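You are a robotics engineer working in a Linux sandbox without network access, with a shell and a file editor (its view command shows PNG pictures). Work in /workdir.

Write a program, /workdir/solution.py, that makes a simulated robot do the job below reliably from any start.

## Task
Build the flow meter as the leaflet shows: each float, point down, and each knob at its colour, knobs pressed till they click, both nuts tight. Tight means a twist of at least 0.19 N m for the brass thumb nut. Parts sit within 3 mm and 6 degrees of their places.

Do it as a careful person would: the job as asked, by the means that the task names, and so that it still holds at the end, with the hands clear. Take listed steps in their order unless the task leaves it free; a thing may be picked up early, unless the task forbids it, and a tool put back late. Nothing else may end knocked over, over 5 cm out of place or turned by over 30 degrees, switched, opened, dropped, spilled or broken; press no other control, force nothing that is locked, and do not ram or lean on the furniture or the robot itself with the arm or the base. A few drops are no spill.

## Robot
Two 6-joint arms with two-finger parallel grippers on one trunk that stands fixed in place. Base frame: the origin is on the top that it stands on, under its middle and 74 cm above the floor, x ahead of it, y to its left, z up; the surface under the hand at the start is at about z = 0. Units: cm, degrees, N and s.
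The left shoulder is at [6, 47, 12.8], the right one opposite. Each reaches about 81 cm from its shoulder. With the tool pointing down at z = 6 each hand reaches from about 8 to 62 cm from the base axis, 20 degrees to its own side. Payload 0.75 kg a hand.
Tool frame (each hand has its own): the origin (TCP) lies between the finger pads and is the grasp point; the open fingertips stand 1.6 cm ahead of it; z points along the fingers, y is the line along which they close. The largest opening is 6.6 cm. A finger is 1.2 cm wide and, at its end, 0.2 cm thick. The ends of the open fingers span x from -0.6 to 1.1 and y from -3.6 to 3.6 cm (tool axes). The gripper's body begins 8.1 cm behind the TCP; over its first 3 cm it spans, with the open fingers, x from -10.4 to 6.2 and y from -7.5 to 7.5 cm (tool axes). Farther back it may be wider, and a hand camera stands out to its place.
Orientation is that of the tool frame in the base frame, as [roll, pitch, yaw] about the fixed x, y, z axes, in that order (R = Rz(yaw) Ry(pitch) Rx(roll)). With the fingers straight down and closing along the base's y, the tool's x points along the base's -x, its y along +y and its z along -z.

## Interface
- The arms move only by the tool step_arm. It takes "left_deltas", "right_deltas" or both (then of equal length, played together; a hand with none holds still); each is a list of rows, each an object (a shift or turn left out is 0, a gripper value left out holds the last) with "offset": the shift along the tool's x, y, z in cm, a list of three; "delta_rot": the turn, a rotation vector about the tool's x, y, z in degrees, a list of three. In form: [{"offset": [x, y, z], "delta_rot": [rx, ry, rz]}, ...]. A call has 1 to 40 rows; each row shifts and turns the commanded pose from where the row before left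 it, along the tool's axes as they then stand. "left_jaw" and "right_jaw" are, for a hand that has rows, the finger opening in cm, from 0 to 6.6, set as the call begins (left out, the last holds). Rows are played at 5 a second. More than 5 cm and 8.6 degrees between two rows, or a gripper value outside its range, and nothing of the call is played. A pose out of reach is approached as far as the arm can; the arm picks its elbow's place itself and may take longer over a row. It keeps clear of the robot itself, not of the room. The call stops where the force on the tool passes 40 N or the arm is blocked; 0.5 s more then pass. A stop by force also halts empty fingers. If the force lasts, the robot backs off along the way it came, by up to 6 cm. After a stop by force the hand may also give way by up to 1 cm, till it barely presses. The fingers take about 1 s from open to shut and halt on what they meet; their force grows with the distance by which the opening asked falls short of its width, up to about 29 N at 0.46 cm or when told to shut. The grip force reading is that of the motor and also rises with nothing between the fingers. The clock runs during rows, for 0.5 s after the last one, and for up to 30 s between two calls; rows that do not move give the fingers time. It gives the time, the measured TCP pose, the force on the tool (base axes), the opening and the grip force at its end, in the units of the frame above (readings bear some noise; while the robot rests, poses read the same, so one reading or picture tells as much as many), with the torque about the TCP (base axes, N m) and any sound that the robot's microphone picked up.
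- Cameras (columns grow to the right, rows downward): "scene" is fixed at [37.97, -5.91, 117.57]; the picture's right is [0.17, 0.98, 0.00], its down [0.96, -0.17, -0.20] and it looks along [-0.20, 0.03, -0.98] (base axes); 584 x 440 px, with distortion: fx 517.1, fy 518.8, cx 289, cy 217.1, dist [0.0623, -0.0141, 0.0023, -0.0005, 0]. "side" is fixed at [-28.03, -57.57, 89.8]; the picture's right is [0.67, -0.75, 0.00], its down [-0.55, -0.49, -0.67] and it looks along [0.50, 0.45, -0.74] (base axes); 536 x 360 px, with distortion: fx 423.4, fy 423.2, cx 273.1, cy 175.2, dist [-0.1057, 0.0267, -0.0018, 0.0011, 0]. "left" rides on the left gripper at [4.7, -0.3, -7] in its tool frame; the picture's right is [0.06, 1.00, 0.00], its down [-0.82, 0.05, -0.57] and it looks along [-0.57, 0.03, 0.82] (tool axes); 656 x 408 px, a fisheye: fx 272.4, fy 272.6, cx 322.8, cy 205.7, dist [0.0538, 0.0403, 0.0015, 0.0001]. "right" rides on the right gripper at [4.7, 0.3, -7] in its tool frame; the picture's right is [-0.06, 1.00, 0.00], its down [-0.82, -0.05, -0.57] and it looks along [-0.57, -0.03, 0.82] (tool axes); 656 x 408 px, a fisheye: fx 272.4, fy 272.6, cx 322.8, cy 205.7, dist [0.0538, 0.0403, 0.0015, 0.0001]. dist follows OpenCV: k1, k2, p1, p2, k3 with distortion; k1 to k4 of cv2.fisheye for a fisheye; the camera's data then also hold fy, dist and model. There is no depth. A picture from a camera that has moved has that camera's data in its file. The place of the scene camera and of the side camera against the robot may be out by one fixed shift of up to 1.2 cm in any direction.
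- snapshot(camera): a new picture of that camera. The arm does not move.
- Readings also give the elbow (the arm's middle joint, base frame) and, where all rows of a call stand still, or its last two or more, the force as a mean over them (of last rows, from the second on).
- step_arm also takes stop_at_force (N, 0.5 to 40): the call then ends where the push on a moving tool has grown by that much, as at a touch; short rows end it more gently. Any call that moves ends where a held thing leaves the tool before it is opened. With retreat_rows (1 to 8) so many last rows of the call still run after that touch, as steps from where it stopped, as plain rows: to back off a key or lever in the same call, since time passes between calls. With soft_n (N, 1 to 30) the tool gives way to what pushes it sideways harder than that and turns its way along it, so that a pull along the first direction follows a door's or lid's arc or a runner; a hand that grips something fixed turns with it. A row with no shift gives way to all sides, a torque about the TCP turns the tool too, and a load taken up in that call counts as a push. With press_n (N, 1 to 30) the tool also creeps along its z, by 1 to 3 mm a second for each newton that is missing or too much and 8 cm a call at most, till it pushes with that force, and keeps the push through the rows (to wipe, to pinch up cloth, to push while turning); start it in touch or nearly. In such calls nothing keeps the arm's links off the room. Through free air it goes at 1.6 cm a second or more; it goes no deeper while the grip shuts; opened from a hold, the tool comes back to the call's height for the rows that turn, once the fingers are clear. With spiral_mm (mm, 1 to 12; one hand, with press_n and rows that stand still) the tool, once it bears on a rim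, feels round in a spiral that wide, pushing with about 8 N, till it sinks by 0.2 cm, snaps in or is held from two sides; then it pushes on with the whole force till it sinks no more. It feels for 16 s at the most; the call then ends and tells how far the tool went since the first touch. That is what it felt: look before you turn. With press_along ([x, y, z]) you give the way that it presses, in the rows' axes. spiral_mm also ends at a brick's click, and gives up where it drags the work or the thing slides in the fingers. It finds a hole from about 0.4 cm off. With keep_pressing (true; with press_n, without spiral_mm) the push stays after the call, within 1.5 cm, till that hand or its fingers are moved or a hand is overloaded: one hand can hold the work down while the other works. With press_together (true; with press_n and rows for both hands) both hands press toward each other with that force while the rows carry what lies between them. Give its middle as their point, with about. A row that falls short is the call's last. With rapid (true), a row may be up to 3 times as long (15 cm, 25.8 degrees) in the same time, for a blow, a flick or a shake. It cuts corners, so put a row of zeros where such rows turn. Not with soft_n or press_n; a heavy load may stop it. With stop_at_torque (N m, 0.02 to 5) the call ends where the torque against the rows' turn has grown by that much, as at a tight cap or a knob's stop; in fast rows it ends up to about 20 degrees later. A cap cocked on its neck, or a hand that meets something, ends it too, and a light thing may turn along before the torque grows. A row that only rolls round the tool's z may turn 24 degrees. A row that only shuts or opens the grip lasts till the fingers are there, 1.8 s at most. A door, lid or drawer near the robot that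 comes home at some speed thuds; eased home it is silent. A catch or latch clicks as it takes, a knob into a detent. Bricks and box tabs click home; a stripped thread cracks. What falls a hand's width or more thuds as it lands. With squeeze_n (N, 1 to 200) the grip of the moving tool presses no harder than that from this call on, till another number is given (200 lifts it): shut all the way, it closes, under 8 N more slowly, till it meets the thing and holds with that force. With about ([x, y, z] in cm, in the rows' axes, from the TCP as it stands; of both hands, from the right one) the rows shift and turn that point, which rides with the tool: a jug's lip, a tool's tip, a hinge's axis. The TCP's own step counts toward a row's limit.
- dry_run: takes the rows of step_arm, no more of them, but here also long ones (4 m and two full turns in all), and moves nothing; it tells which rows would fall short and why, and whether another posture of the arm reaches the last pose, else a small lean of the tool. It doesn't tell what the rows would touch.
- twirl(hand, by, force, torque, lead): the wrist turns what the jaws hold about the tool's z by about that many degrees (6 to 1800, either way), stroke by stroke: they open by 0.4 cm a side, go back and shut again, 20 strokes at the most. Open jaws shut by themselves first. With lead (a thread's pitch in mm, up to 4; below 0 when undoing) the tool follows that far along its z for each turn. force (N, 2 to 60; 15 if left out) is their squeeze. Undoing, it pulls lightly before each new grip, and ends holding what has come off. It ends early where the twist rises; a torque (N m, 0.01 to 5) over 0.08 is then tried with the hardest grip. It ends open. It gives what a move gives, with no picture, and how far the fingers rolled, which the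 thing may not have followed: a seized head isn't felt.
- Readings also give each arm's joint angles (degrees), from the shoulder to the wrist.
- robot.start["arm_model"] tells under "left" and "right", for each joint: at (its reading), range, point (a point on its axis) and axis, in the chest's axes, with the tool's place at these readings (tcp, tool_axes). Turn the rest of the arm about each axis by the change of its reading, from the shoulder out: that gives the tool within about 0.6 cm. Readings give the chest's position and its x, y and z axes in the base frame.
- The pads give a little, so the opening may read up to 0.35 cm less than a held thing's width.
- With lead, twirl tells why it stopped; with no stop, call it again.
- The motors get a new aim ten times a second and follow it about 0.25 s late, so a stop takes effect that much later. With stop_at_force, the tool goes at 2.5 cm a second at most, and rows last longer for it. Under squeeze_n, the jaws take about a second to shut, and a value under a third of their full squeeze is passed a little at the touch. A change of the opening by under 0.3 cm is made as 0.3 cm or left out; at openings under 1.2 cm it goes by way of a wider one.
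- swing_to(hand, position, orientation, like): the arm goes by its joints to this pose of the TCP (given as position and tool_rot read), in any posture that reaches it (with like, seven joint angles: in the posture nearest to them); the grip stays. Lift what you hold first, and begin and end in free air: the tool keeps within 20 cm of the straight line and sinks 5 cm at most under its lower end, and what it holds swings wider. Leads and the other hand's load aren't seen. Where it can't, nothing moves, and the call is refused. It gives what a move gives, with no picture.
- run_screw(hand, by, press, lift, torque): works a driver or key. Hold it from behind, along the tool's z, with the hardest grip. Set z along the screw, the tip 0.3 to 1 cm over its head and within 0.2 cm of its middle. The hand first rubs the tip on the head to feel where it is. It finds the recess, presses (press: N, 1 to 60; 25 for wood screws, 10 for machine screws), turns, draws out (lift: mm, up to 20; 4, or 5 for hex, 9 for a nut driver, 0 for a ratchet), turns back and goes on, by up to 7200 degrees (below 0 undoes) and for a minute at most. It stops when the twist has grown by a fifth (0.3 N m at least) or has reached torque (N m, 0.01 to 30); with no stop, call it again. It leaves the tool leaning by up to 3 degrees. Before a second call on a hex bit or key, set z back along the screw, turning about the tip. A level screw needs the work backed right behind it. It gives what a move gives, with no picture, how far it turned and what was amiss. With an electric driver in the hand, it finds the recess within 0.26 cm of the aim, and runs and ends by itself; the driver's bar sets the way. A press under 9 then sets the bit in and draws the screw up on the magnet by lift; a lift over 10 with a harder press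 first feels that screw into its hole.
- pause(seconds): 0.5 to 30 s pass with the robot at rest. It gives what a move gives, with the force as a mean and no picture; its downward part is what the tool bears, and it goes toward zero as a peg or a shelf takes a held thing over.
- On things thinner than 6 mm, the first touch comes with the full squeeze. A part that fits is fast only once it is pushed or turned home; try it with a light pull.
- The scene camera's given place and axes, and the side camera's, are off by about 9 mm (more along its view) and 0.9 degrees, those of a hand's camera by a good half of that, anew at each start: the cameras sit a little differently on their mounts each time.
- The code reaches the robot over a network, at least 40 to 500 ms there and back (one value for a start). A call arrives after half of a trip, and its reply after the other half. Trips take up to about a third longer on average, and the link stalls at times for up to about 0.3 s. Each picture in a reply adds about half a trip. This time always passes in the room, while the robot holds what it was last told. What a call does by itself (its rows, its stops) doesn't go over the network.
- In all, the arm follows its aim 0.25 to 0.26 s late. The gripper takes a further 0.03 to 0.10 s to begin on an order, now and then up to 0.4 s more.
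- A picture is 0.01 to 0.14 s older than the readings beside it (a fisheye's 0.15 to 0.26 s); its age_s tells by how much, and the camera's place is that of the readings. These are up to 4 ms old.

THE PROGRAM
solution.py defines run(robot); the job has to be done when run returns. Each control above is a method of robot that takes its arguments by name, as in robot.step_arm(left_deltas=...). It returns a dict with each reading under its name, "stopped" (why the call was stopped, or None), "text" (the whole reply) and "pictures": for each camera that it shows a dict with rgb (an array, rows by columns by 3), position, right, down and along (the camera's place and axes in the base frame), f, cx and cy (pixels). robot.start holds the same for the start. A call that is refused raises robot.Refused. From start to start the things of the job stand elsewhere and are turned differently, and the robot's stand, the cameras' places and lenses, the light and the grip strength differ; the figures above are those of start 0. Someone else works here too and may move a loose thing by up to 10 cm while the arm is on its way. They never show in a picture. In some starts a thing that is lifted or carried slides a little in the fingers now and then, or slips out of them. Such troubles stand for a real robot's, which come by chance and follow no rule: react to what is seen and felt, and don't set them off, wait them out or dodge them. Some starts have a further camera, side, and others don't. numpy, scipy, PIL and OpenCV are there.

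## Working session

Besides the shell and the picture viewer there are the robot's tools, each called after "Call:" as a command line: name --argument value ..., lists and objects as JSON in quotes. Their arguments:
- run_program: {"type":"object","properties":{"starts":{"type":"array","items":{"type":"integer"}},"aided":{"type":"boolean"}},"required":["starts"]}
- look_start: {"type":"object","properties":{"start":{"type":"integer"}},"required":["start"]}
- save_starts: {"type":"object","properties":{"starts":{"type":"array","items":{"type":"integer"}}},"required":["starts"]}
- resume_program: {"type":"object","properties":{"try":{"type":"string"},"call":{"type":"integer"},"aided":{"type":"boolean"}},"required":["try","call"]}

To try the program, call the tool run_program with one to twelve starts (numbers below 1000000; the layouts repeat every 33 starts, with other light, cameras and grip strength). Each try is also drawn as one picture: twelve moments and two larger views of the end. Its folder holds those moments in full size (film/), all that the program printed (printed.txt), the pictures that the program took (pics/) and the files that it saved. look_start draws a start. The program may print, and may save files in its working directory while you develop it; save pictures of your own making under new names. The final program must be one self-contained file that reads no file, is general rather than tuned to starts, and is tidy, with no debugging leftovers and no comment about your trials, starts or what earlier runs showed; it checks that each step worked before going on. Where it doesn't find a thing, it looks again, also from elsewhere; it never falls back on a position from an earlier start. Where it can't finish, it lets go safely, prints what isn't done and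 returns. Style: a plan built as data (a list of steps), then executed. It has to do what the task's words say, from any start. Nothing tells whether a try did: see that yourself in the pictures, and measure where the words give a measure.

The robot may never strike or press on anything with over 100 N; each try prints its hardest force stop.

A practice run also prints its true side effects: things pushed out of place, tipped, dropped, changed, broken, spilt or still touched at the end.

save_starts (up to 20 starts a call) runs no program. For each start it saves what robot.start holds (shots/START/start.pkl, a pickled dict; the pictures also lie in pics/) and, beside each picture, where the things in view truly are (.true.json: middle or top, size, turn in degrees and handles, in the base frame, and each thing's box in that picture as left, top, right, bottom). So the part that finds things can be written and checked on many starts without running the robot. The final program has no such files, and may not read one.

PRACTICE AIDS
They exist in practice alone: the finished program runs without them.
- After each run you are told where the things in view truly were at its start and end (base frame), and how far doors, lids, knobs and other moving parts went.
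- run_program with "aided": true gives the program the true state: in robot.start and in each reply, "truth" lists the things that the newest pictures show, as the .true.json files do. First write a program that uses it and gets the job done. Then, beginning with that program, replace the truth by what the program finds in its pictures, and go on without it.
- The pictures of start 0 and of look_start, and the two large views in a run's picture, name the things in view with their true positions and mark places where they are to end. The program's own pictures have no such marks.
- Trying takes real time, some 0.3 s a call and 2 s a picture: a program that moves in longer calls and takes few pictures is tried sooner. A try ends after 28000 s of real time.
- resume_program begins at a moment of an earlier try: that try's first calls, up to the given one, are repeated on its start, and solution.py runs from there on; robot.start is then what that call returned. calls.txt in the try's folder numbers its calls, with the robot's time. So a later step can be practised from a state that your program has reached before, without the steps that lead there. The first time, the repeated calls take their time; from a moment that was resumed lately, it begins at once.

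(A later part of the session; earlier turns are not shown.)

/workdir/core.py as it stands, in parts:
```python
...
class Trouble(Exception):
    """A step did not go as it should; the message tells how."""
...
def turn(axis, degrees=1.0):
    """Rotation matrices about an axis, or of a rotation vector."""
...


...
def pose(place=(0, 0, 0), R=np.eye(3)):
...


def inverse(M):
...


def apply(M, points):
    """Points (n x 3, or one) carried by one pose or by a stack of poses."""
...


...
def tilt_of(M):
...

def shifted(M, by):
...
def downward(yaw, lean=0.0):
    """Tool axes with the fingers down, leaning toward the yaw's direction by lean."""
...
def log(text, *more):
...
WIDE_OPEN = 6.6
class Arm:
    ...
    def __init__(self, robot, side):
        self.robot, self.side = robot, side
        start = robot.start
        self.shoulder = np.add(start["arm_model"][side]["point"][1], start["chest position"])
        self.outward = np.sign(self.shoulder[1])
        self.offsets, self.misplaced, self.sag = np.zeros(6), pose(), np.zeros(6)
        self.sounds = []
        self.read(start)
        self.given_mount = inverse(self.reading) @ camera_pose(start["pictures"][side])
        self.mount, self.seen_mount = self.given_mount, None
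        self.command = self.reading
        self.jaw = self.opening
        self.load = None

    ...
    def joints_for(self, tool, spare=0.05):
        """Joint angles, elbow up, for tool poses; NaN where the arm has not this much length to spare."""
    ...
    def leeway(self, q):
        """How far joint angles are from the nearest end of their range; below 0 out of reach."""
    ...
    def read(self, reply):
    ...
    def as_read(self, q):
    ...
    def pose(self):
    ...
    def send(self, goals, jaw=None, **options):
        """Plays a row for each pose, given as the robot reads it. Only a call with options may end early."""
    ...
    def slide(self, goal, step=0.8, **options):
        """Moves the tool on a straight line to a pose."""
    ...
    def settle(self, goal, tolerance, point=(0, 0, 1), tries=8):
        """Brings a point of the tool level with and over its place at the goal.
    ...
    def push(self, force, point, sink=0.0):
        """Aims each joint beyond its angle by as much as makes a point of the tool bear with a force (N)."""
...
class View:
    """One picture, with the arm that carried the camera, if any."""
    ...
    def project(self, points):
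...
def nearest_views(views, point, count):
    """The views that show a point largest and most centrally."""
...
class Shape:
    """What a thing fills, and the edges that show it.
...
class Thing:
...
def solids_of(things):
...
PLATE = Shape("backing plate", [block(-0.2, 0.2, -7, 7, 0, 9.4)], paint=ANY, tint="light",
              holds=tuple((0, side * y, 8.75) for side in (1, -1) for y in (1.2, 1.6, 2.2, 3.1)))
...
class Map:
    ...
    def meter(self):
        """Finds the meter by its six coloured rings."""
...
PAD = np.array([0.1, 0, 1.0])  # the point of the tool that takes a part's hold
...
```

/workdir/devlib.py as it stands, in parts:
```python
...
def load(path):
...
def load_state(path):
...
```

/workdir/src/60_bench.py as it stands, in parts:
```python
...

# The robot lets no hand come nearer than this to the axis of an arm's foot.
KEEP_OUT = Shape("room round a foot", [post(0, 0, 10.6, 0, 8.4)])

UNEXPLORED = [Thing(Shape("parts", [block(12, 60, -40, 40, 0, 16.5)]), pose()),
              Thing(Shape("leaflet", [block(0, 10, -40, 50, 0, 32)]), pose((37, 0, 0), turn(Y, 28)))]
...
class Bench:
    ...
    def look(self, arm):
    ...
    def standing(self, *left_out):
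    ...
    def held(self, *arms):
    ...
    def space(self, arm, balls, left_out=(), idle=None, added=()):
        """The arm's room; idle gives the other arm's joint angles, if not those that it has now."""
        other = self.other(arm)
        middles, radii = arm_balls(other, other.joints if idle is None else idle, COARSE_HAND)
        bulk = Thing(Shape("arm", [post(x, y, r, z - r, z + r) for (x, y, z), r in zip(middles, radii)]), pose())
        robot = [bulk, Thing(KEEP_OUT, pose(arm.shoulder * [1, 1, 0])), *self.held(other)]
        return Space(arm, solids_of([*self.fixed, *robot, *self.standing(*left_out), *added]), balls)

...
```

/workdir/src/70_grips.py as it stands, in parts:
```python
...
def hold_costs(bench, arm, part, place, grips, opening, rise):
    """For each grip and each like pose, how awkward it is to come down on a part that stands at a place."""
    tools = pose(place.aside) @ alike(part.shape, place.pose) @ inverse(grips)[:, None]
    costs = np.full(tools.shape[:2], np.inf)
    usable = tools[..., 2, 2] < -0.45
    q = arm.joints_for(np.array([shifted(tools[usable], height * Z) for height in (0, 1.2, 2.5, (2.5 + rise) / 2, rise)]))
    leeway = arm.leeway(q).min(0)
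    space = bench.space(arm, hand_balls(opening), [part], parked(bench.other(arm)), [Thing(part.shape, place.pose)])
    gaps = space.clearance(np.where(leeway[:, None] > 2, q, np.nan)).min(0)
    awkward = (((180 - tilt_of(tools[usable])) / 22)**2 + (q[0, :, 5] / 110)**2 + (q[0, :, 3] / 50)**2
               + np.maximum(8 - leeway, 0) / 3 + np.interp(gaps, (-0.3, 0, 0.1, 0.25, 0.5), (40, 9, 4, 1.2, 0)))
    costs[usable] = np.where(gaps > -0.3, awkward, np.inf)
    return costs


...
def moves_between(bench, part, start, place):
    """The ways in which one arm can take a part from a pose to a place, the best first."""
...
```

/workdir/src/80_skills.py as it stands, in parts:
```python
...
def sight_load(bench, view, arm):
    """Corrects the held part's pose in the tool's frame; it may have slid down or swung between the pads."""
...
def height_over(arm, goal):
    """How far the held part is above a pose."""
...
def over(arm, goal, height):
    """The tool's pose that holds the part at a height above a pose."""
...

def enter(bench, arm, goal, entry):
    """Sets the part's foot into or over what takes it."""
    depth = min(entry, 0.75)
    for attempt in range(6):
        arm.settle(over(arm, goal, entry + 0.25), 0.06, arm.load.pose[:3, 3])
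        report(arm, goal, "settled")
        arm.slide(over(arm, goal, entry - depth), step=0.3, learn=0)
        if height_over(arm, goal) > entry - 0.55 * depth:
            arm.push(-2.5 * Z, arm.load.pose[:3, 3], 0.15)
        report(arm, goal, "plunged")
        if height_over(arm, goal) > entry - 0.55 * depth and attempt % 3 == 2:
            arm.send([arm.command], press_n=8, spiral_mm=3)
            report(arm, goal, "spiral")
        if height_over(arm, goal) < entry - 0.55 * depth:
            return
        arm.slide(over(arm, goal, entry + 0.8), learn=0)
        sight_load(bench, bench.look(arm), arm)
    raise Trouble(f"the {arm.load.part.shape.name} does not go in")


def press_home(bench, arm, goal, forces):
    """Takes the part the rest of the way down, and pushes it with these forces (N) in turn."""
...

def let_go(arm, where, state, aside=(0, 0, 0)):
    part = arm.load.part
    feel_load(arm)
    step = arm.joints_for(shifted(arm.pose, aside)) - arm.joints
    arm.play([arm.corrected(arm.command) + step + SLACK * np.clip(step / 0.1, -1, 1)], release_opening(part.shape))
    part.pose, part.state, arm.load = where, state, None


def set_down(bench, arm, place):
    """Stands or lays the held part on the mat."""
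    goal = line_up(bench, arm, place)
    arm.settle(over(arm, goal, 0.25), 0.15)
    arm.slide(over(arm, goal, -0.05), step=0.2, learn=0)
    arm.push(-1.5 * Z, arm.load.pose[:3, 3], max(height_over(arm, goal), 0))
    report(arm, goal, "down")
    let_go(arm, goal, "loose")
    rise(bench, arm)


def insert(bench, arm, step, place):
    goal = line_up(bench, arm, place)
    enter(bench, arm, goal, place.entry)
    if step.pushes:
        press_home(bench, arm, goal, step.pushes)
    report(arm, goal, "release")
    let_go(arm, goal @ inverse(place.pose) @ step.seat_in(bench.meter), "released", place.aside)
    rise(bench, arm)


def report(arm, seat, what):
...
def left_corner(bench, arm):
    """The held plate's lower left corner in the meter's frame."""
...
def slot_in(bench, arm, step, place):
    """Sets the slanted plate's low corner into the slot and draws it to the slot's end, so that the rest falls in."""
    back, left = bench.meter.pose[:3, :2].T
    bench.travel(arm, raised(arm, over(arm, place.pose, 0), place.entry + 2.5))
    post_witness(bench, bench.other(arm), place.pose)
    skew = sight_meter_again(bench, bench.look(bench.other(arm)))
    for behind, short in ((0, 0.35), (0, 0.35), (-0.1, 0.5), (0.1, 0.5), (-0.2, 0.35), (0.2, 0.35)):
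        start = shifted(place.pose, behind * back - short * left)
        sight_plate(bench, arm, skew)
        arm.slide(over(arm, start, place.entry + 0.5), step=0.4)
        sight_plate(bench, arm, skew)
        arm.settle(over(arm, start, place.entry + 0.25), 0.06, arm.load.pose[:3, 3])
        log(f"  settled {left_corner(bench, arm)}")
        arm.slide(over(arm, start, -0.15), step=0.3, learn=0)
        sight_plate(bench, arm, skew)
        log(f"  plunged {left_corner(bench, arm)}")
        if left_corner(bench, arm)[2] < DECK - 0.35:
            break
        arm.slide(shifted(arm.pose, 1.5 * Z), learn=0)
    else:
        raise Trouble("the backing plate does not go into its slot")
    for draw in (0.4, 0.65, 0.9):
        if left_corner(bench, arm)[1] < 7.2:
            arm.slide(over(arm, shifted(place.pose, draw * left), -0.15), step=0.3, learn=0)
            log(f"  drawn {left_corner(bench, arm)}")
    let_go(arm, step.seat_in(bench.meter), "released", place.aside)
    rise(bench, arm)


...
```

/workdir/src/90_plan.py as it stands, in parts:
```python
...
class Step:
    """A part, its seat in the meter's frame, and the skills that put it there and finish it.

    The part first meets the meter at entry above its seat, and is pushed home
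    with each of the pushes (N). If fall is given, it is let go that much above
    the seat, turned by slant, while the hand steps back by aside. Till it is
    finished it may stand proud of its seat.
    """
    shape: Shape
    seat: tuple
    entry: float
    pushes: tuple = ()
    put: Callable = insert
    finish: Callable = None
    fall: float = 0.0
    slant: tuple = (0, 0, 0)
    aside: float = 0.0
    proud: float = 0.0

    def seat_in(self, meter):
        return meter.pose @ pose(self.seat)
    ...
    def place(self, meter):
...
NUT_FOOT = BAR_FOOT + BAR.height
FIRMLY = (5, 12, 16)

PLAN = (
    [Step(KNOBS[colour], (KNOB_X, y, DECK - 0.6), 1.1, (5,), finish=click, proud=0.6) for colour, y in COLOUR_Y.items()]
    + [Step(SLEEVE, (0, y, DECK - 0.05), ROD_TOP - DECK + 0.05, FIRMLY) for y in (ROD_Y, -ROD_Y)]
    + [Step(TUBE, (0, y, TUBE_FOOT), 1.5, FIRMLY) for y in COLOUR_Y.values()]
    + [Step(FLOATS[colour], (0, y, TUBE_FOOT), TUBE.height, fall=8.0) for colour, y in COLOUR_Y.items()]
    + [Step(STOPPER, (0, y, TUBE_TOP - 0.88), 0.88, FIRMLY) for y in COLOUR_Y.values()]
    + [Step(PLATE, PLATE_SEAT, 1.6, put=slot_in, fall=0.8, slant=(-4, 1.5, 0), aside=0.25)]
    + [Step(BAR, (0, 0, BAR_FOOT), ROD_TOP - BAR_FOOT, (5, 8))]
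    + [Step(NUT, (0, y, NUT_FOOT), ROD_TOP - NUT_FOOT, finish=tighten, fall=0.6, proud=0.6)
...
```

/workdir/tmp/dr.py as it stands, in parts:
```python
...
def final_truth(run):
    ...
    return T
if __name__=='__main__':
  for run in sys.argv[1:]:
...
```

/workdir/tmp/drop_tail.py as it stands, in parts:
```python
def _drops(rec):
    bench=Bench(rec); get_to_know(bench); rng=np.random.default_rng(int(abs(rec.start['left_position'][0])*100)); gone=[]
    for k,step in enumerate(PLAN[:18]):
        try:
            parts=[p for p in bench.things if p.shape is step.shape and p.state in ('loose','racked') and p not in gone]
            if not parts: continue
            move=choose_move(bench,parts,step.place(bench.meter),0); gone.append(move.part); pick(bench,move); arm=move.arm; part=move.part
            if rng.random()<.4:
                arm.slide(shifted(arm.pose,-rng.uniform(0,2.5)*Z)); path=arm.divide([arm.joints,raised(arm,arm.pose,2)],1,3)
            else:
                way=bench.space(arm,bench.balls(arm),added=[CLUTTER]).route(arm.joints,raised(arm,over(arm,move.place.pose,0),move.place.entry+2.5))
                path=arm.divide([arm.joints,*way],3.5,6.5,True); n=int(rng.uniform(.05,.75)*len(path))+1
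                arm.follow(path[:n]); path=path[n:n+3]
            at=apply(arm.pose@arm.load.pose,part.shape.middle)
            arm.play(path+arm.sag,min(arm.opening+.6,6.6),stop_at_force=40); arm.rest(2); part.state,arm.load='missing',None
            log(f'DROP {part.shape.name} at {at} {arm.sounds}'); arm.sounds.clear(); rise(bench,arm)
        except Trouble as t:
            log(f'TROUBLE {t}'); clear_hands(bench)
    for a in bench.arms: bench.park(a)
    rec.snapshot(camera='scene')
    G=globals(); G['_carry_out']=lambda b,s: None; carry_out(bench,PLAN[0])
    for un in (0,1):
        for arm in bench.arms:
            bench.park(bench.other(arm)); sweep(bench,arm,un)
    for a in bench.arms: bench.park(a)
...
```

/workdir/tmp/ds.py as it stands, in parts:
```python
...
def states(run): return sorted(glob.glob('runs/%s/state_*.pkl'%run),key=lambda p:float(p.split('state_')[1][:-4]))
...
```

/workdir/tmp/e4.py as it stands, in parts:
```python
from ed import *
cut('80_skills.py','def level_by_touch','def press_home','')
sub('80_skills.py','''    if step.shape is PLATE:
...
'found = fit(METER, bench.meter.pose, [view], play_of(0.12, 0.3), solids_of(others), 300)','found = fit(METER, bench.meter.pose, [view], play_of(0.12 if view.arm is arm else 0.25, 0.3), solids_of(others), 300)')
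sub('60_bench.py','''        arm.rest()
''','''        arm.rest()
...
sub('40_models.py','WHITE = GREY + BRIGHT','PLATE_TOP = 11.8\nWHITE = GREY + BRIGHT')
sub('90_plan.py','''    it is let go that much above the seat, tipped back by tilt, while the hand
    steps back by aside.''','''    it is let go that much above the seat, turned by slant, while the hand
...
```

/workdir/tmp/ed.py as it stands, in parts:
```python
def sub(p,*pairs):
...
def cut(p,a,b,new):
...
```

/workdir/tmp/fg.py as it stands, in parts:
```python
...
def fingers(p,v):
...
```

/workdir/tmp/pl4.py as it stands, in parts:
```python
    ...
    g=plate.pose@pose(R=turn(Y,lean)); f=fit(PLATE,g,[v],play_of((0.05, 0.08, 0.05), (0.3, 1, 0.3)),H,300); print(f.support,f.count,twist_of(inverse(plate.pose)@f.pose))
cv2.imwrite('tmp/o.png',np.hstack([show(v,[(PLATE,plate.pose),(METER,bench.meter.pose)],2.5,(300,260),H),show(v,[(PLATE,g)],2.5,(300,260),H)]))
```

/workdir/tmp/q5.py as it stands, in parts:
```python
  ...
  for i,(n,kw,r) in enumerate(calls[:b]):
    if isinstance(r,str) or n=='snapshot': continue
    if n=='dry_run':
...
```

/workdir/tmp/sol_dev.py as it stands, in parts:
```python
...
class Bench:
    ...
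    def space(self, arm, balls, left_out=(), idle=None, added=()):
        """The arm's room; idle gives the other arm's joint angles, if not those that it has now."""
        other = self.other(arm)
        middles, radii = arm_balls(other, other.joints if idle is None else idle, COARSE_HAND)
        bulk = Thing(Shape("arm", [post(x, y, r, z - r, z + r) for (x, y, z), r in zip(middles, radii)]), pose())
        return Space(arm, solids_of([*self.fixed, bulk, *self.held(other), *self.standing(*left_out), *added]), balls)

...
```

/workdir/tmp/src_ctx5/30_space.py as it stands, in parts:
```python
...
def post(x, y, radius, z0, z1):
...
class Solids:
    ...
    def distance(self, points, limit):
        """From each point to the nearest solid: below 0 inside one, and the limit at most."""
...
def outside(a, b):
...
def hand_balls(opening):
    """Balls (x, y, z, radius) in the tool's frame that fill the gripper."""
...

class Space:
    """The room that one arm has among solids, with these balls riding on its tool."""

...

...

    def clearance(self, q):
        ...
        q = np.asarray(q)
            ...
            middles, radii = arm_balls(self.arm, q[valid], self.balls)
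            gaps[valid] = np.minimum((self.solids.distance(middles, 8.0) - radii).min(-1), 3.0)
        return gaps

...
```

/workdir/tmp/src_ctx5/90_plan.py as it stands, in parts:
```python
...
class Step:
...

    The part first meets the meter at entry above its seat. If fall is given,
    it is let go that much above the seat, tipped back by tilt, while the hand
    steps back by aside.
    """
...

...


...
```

```bash
cd /workdir && python3 tmp/dr.py 031_start0 031_start7 031_start12 031_start16 | grep -v "|" | cut -c1-900; ls runs/031_start7/pics | tail -45 | head -8
```

```text
031_start0
{'name': 'flow tube', 'centre': [41.1, 27.8, 3.2], 'size': [2.0, 2.0, 9.0], 'yaw': -169.0, 'tilt': 90, 'foot_top_z': [2.0, 4.4]}
head bar 15,-8,0.8 t0; red float 49,15,0.6 t90; yellow float 31,18,0.6 t90; blue float 38,19,3.3 t0; red knob 10,14,0.9 t0; yellow knob 36,46,0.9 t0; blue knob 24,29,0.9 t180; backing plate 42,-22,6.9 t0; sleeve 46,-9,0.7 t90; sleeve 38,-24,6.5 t0; stopper 39,-13,1.0 t106; stopper 37,-2,1.2 t90; stopper 23,-3,2.3 t0; tube 41,28,3.2 t90; tube 38,11,4.5 t0; tube 43,20,5.1 t0
031_start7
head bar 7,-15,0.8 t0; red float 16,19,0.6 t90; yellow float 30,33,0.6 t90; blue float 26,42,0.6 t90; red knob 22,17,0.9 t0; yellow knob 29,36,0.9 t0; blue knob 2,-6,1.0 t90; backing plate 39,-18,5.3 t5; sleeve 33,-11,4.9 t0; sleeve 50,-19,0.6 t90; stopper 21,4,1.0 t106; stopper 12,2,1.2 t90; stopper 8,6,1.0 t106; tube 42,35,6.7 t0; tube 49,-14,1.0 t90; tube 40,12,1.0 t90
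031_start12
head bar 24,-5,0.8 t0; red float 26,41,0.6 t90; yellow float 25,23,0.6 t90; blue float 28,37,0.6 t90; red knob 9,16,0.9 t0; yellow knob 24,26,0.9 t0; blue knob -6,-3,1.0 t90; backing plate 43,-16,6.1 t7; sleeve 38,-4,2.0 t110; sleeve 41,-17,6.5 t0; stopper 16,6,2.3 t0; stopper 28,-22,2.3 t0; stopper 25,-33,2.3 t0; tube 40,28,6.7 t0; tube 39,31,5.1 t0; tube 42,16,1.0 t90
031_start16
head bar 13,-12,0.8 t0; red float 28,21,1.7 t180; yellow float 38,27,0.6 t90; blue float 36,19,1.1 t180; red knob 18,14,0.9 t180; yellow knob 18,43,0.9 t0; blue knob 10,34,0.9 t0; backing plate 38,2,1.4 t75; sleeve 29,-5,0.6 t90; sleeve 29,-25,5.7 t14; stopper 39,-17,2.3 t0; stopper 9,-4,2.3 t0; stopper 43,5,1.1 t90; tube 36,38,5.1 t0; tube 35,15,1.0 t90; tube 26,25,1.0 t90
522_right.png
525_right.json
525_right.png
528_right.json
528_right.png
534_left.json
534_left.png
537_left.json
```

```bash
cd /workdir && cat > tmp/fd.py <<'E'
# finder data set from the drop runs
from dr import *
import os
core.log=lambda *a: None
def dataset(run):
    f=f'tmp/fd_{run}.pkl'
    bench,k,n0=load_state(states(run)[-1]); arms={a.side:a for a in bench.arms}
    if not os.path.exists(f):
        st,calls=load('runs/'+run); L=[]
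        for i,(nm,kw,r) in enumerate(calls):
            if isinstance(r,str) or i<n0-2: continue
            if nm=='snapshot' and kw['camera'] in arms: L.append((kw['camera'],r['pictures'][kw['camera']],last))
            elif 'left_position' in r: last={k:v for k,v in r.items() if k not in('pictures','truth')}
        pickle.dump((L,final_truth(run)),open(f,'wb'))
    L,T=pickle.load(open(f,'rb')); V=[]
    for side,pic,r in L: arms[side].read(r); V.append(View(pic,arms[side]))
    m=bench.meter.pose[:3,3]; off=(m-np.array([round((m[0]-2)/5)*5+2,round(m[1]/5)*5,0]))*[1,1,0]
    for t in T: t['c']=np.array(t['centre'])+off
    return bench,V,T
RUNS=['031_start0','031_start7','031_start12','031_start16']
def crop(v,p,size=110,sc=2.5):
    uv=v.project(p); im=cv2.getRectSubPix(v.rgb[:,:,::-1].copy(),(size,size),tuple(uv.tolist())); return cv2.resize(im,None,fx=sc,fy=sc,interpolation=cv2.INTER_CUBIC)
if __name__=='__main__':
    ims=[]
    for run in RUNS:
        b,V,T=dataset(run)
        for t in T:
            nm=t['name']
            if ('tube' in nm and t['centre'][2]!=5.1) or ('knob' in nm and t['tilt']>10) or ('sleeve' in nm and t['tilt']>10) or ('float' in nm and t['tilt']>100):
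                v=nearest_views(V,t['c'],1)[0]; small='knob' in nm or 'float' in nm
                im=crop(v,t['c'],44 if small else 132,6 if small else 2); cv2.putText(im,'%s %s t%d'%(run[9:],nm[-10:],t['tilt']),(3,14),0,.5,(0,255,255)); ims.append(im)
    while len(ims)%5: ims.append(0*ims[0])
    cv2.imwrite('tmp/o.png',np.vstack([np.hstack(ims[i:i+5]) for i in range(0,len(ims),5)]))
E
python3 tmp/fd.py
```

```text
(no output)
```

View /workdir/tmp/o.png

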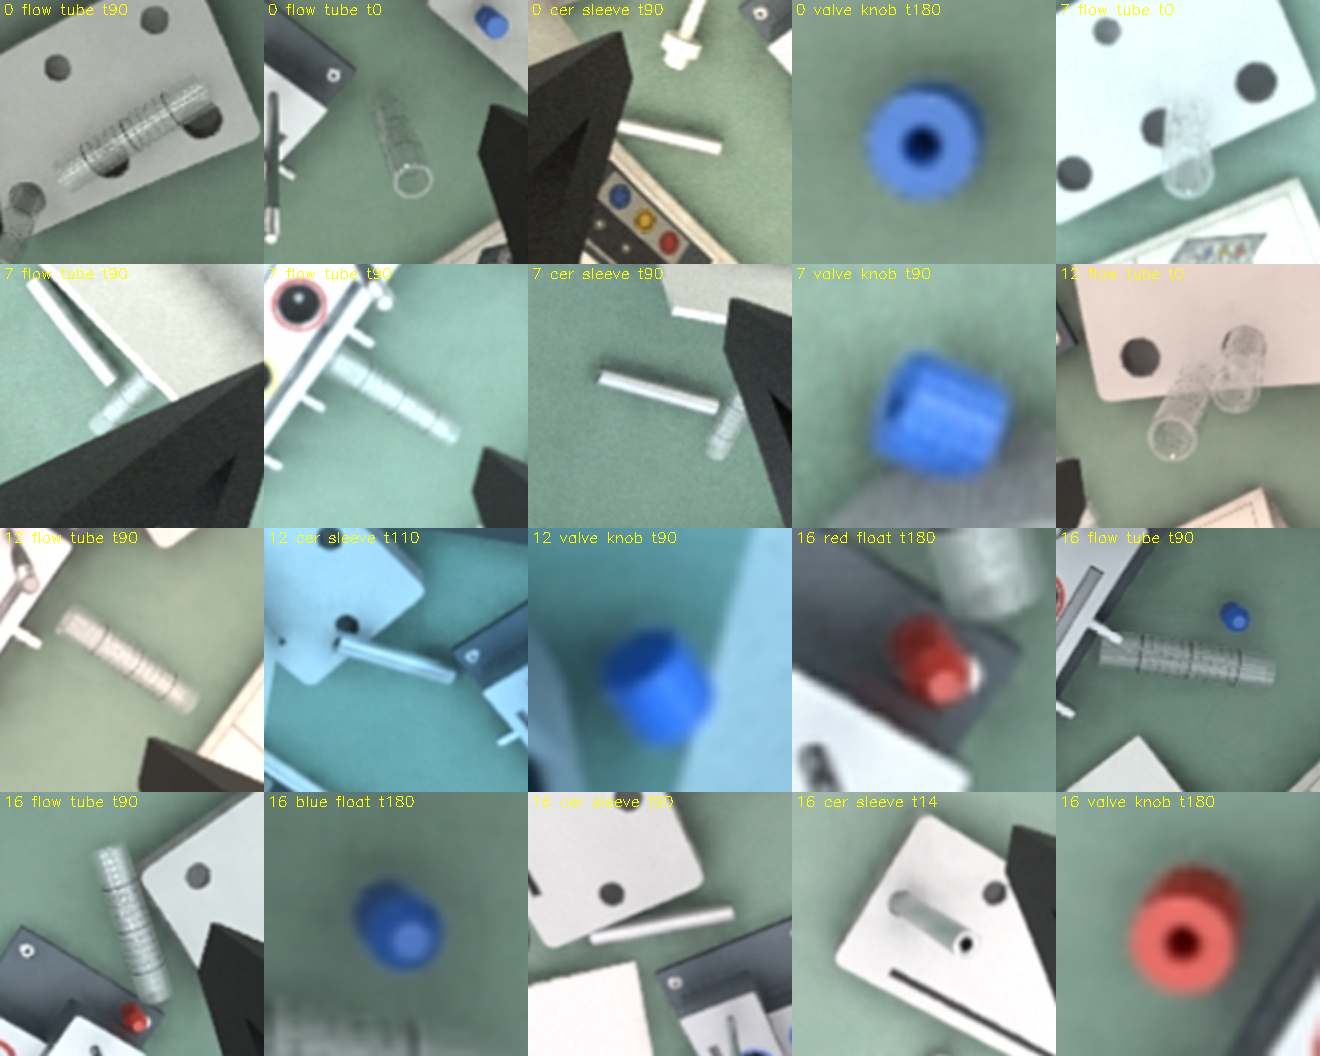

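```bash
cd /workdir/tmp && cat > e1.py <<'E'
from ed import *
# room round the foot
sub('60_bench.py','''# The robot lets no hand come nearer than this to the axis of an arm's foot.
KEEP_OUT = Shape("room round a foot", [post(0, 0, 10.6, 0, 8.4)])

''','',
'''        robot = [bulk, Thing(KEEP_OUT, pose(arm.shoulder * [1, 1, 0])), *self.held(other)]
        return Space(arm, solids_of([*self.fixed, *robot, *self.standing(*left_out), *added]), balls)''',
'''        return Space(arm, solids_of([*self.fixed, bulk, *self.held(other), *self.standing(*left_out), *added]), balls)''')
sub('30_space.py','''class Space:''','''def room_at_foot(arm, q):
    """How far the hand is from the drum round the arm's foot, out of which the robot keeps its open fingers."""
    balls = hand_balls(WIDE_OPEN)
    x, y, z = np.moveaxis(apply(arm.as_read(q), balls[:, :3]) - arm.shoulder * [1, 1, 0], -1, 0)
    return (outside(np.hypot(x, y) - 11.1, z - 9.2) - balls[:, 3]).min(-1)


class Space:''',
'''            gaps[valid] = np.minimum((self.solids.distance(middles, 8.0) - radii).min(-1), 3.0)
        return gaps''','''            gaps[valid] = np.minimum((self.solids.distance(middles, 8.0) - radii).min(-1), room_at_foot(self.arm, q[valid]))
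        return np.minimum(gaps, 3.0)''')
# soft joint limits
sub('70_grips.py','''np.where(leeway[:, None] > 2, q, np.nan)''','''np.where(leeway[:, None] > 0, q, np.nan)''',
'''               + np.maximum(8 - leeway, 0) / 3 + np.interp(gaps, (-0.3, 0, 0.1, 0.25, 0.5), (40, 9, 4, 1.2, 0)))''',
'''               + np.interp(leeway, (0, 3, 4.5, 8), (60, 12, 1.5, 0))
               + np.interp(gaps, (-0.3, 0, 0.1, 0.25, 0.5), (40, 9, 4, 1.2, 0)))''')
# gentle seating
cut('80_skills.py','def enter(','def let_go','''def bear_down(arm, goal, height, force=2.5):
    """Lowers the held part to a height over a pose with a light force (N); tells whether it got there."""
    for _ in range(5):
        above = height_over(arm, goal) - height
        if above > 0:
            arm.push(-force * Z, arm.load.pose[:3, 3], min(above + 0.05, 0.3))
            report(arm, goal, f"borne {force}")
        if height_over(arm, goal) - height > above - 0.06:
            break
    return height_over(arm, goal) < height


def enter(bench, arm, goal, entry):
    """Sets the part's foot into or over what takes it."""
    depth = min(entry, 0.75)
    for attempt in range(6):
        arm.settle(over(arm, goal, entry + 0.25), 0.06, arm.load.pose[:3, 3])
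        report(arm, goal, "settled")
        arm.slide(over(arm, goal, entry - depth), step=0.3, learn=0)
        report(arm, goal, "plunged")
        if not bear_down(arm, goal, entry - 0.6 * depth) and attempt % 3 == 2:
            arm.send([arm.command], press_n=8, spiral_mm=3)
            report(arm, goal, "spiral")
        if height_over(arm, goal) < entry - 0.6 * depth:
            return
        arm.slide(over(arm, goal, entry + 0.8), learn=0)
        sight_load(bench, bench.look(arm), arm)
    raise Trouble(f"the {arm.load.part.shape.name} does not go in")


def lower_home(bench, arm, goal):
    """Takes the part the rest of the way down to its seat."""
    if height_over(arm, goal) > 0.5:
        arm.slide(over(arm, goal, 0.1), learn=0)
        report(arm, goal, "lowered")
    if not bear_down(arm, goal, 0.1) and not bear_down(arm, goal, 0.25, 6):
        arm.push(-1 * Z, arm.load.pose[:3, 3])
    if abs(height_over(arm, goal)) > 0.45:
        sight_load(bench, bench.look(arm), arm)
    if height_over(arm, goal) > 0.45:
        raise Trouble(f"the {arm.load.part.shape.name} does not come to rest on its seat")


''')
sub('80_skills.py','''    if step.pushes:
        press_home(bench, arm, goal, step.pushes)''','''    if not step.fall:
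        lower_home(bench, arm, goal)''',
'''    arm.push(-1.5 * Z, arm.load.pose[:3, 3], max(height_over(arm, goal), 0))
''','''    bear_down(arm, goal, -0.1, 1.5)
''',
'''            arm.slide(over(arm, shifted(place.pose, draw * left), -0.15), step=0.3, learn=0)
            log(f"  drawn {left_corner(bench, arm)}")
''','''            arm.slide(over(arm, shifted(place.pose, draw * left), -0.25), step=0.3, learn=0)
            log(f"  drawn {left_corner(bench, arm)}")
            bear_down(arm, place.pose, 0.1, 1.5)
''')
sub('90_plan.py','''    The part first meets the meter at entry above its seat, and is pushed home
    with each of the pushes (N). If fall is given, it is let go that much above
    the seat, turned by slant, while the hand steps back by aside. Till it is
    finished it may stand proud of its seat.''','''    The part first meets the meter at entry above its seat. If fall is given,
    it is let go that much above the seat, turned by slant, while the hand
    steps back by aside. Till it is finished it may stand proud of its seat.''',
'    pushes: tuple = ()\n','','FIRMLY = (5, 12, 16)\n','',', FIRMLY)',')','1.1, (5,), finish','1.1, finish',', (5, 8))]',')]')
E
python3 e1.py; cd ..; python3 build.py; cat > tmp/q7.py <<'E'
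from ds import *
core.log=lambda *a: None
for run,step in (('033_start95',14),('033_start82',1),('033_start82',2),('033_start78',2),('033_start81',13)):
    b,k,n=[s for s in map(load_state,states(run)) if s[1]==step][0]
    st=PLAN[k]; t0=time.time()
    parts=[p for p in b.things if p.shape is st.shape and p.state in('loose','racked')]
    ms=[m for p in parts for m in moves_between(b,p,p.pose,st.place(b.meter))]
    print(run,step,'%.1fs'%(time.time()-t0))
    for m in ms[:4]:
        a=m.arm; q=a.joints_for(m.tool); q2=a.joints_for(np.array([shifted(m.place.pose@inverse(m.grip),h*Z) for h in(0,m.place.entry+2.5)]))
        print('  ',a.side,round(m.cost,1),m.opening,'lean',round(180-tilt_of(m.tool)),round(180-tilt_of(m.place.pose@inverse(m.grip))),'leeway',a.leeway(q).round(1),a.leeway(q2),'foot',room_at_foot(a,q).round(2),q2[0].round())
E
python3 tmp/q7.py
```

```text
033_start95 14 1.4s
   right 20.3 1.3 lean 42 39 leeway 40.1 [19.12 13.31] foot 25.61 [ 59.  47.  43.  23.  58. -36.]
   right 26.8 1.3 lean 40 36 leeway 40.0 [16.88  7.2 ] foot 24.8 [ 60.  49.  39.  20.  62. 146.]
033_start82 1 0.1s
   left 1.8 3.4 lean 15 15 leeway 13.7 [39.4  37.59] foot 0.33 [-68.  27.  89.   6.  79.  20.]
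   left 1.8 3.4 lean 15 15 leeway 13.8 [39.4  37.59] foot 0.32 [-68.  27.  89.   6.  79.  20.]
   left 1.8 3.4 lean 15 15 leeway 13.5 [39.4  37.59] foot 0.31 [-68.  27.  89.   6.  79.  20.]
   left 4.1 3.4 lean 30 30 leeway 21.6 [36.9  35.06] foot 0.41 [-53.  29.  89. -24.  82. -45.]
033_start82 2 0.1s
   left 2.3 3.4 lean 15 15 leeway 14.0 [39.08 41.71] foot 0.3 [-75.  27.  88.  16.  69.  70.]
   left 2.3 3.4 lean 15 15 leeway 13.9 [39.08 41.71] foot 0.29 [-75.  27.  88.  16.  69.  70.]
   left 3.9 3.4 lean 30 30 leeway 22.3 [26.   23.73] foot 1.01 [-77.  40.  69.  20.  93.  40.]
   left 3.9 3.4 lean 30 30 leeway 22.1 [26.   23.73] foot 0.82 [-77.  40.  69.  20.  93.  40.]
033_start78 2 0.1s
   left 2.9 3.4 lean 23 22 leeway 17.6 [32.03 34.44] foot 0.89 [-72.  34.  77.  20.  80.  58.]
   left 2.9 3.4 lean 23 22 leeway 17.3 [32.03 34.44] foot 0.78 [-72.  34.  77.  20.  80.  58.]
   left 2.9 3.4 lean 23 22 leeway 17.2 [32.03 34.44] foot 0.78 [-72.  34.  77.  20.  80.  58.]
   left 2.9 3.4 lean 23 22 leeway 16.4 [32.03 34.44] foot 0.52 [-72.  34.  77.  20.  80.  58.]
033_start81 13 0.1s
   right 2.4 3.6999999999999997 lean 15 15 leeway 14.9 [28.24 25.39] foot 0.76 [64. 38. 54. -1. 73.  5.]
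   right 2.4 3.6999999999999997 lean 15 15 leeway 10.7 [28.24 25.39] foot 1.3 [64. 38. 54. -1. 73.  5.]
   right 2.8 3.6999999999999997 lean 15 15 leeway 17.7 [18.41  7.54] foot 1.39 [ 59.  45.  40.  13.  87. 119.]
   right 2.8 3.6999999999999997 lean 15 15 leeway 17.6 [18.41  7.54] foot 1.35 [ 59.  45.  40.  13.  87. 119.]
```

```bash
cd /workdir && cat > tmp/q8.py <<'E'
from ds import *
core.log=lambda *a: None
b,k,n=[s for s in map(load_state,states('033_start95')) if s[1]==14][0]
st=PLAN[k]; p=[p for p in b.things if p.shape is PLATE][0]; place=st.place(b.meter); arm=b.arms[1]
for lean in np.arange(30,50.1,2.5):
  row=[]
  for hy in np.arange(-6,6.1,.5):
    best=(-9,'')
    for fl in(0,180):
      for sg in(1,-1):
        g=pose(PAD+.3*Z)@inverse(pose((0,hy*(1 if fl==0 else -1),8.75),downward(90,sg*lean)))
        tool=pose(place.aside)@place.pose@pose(R=turn(Z,fl))@inverse(g); q=arm.joints_for(np.array([shifted(tool,h*Z) for h in(0,1.5,3.3)]))
        if arm.leeway(q).min()<4: continue
        balls=hand_balls(1.3); P=apply(tool,balls[:,:3])
        G=[((solids_of([t]).distance(P,9)-balls[:,3]).min(),t.shape.name) for t in b.standing(p)]
        best=max(best,min(G))
    row.append('     ' if best[0]==-9 else '%4.1f%s'%(best[0],best[1][1]))
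  print(lean,' '.join(row))
E
python3 tmp/q8.py
```

```text
30.0 -0.0e  0.2t -0.0t                                                                                                                                    
32.5 -0.2e  0.2e  0.0t -0.1t -0.3t                                                                                                                        
35.0 -0.3e  0.0e  0.0t -0.1t -0.3t -0.3t -0.4t                                                                                                            
37.5 -0.5e -0.1e  0.1t -0.1t -0.2t -0.3t -0.4t -0.6t -0.6t                                                                                                
40.0 -0.6e -0.2e -0.1e -0.1t -0.2t -0.3t -0.3t -0.6t -0.7t -0.3t -0.0t                                                                                    
42.5 -0.6e -0.3e -0.3e -0.1e -0.2t -0.3t -0.3t -0.5t -0.7t -0.4t -0.2t -0.1t -0.2t                                                                        
45.0 -0.6e -0.4e -0.4e -0.3e -0.2t -0.3t -0.3t -0.5t -0.7t -0.5t -0.4t -0.4t -0.2e -0.4t -0.4t                                                            
47.5 -0.6e -0.5e -0.6e -0.6e -0.3t -0.3t -0.4t -0.5t -0.7t -0.6t -0.6t -0.6t -0.4e -0.3t -0.3t -0.5t -0.8t                                                
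50.0 -0.6e -0.6e -0.8e -0.8e -0.3e -0.3t -0.4t -0.6t -0.7t -0.7t -0.8t -0.8t -0.5e -0.5t -0.5t -0.4t -0.7t -0.7t -0.8t                                    
```

```bash
cd /workdir && ls && wc -l src/*
```

```text
__pycache__
build.py
core.py
devlib.py
lib0.py
lib1.py
pics
runs
shots
solution.py
src
start0
tmp
   113 src/10_geometry.py
   195 src/20_arm.py
    91 src/25_view.py
   159 src/30_space.py
   163 src/35_shapes.py
    61 src/40_models.py
   130 src/45_fit.py
   145 src/50_search.py
    67 src/52_finder.py
    73 src/55_calibration.py
    77 src/60_bench.py
   135 src/65_survey.py
   159 src/70_grips.py
   420 src/80_skills.py
    51 src/90_plan.py
   145 src/95_run.py
  2184 total
```

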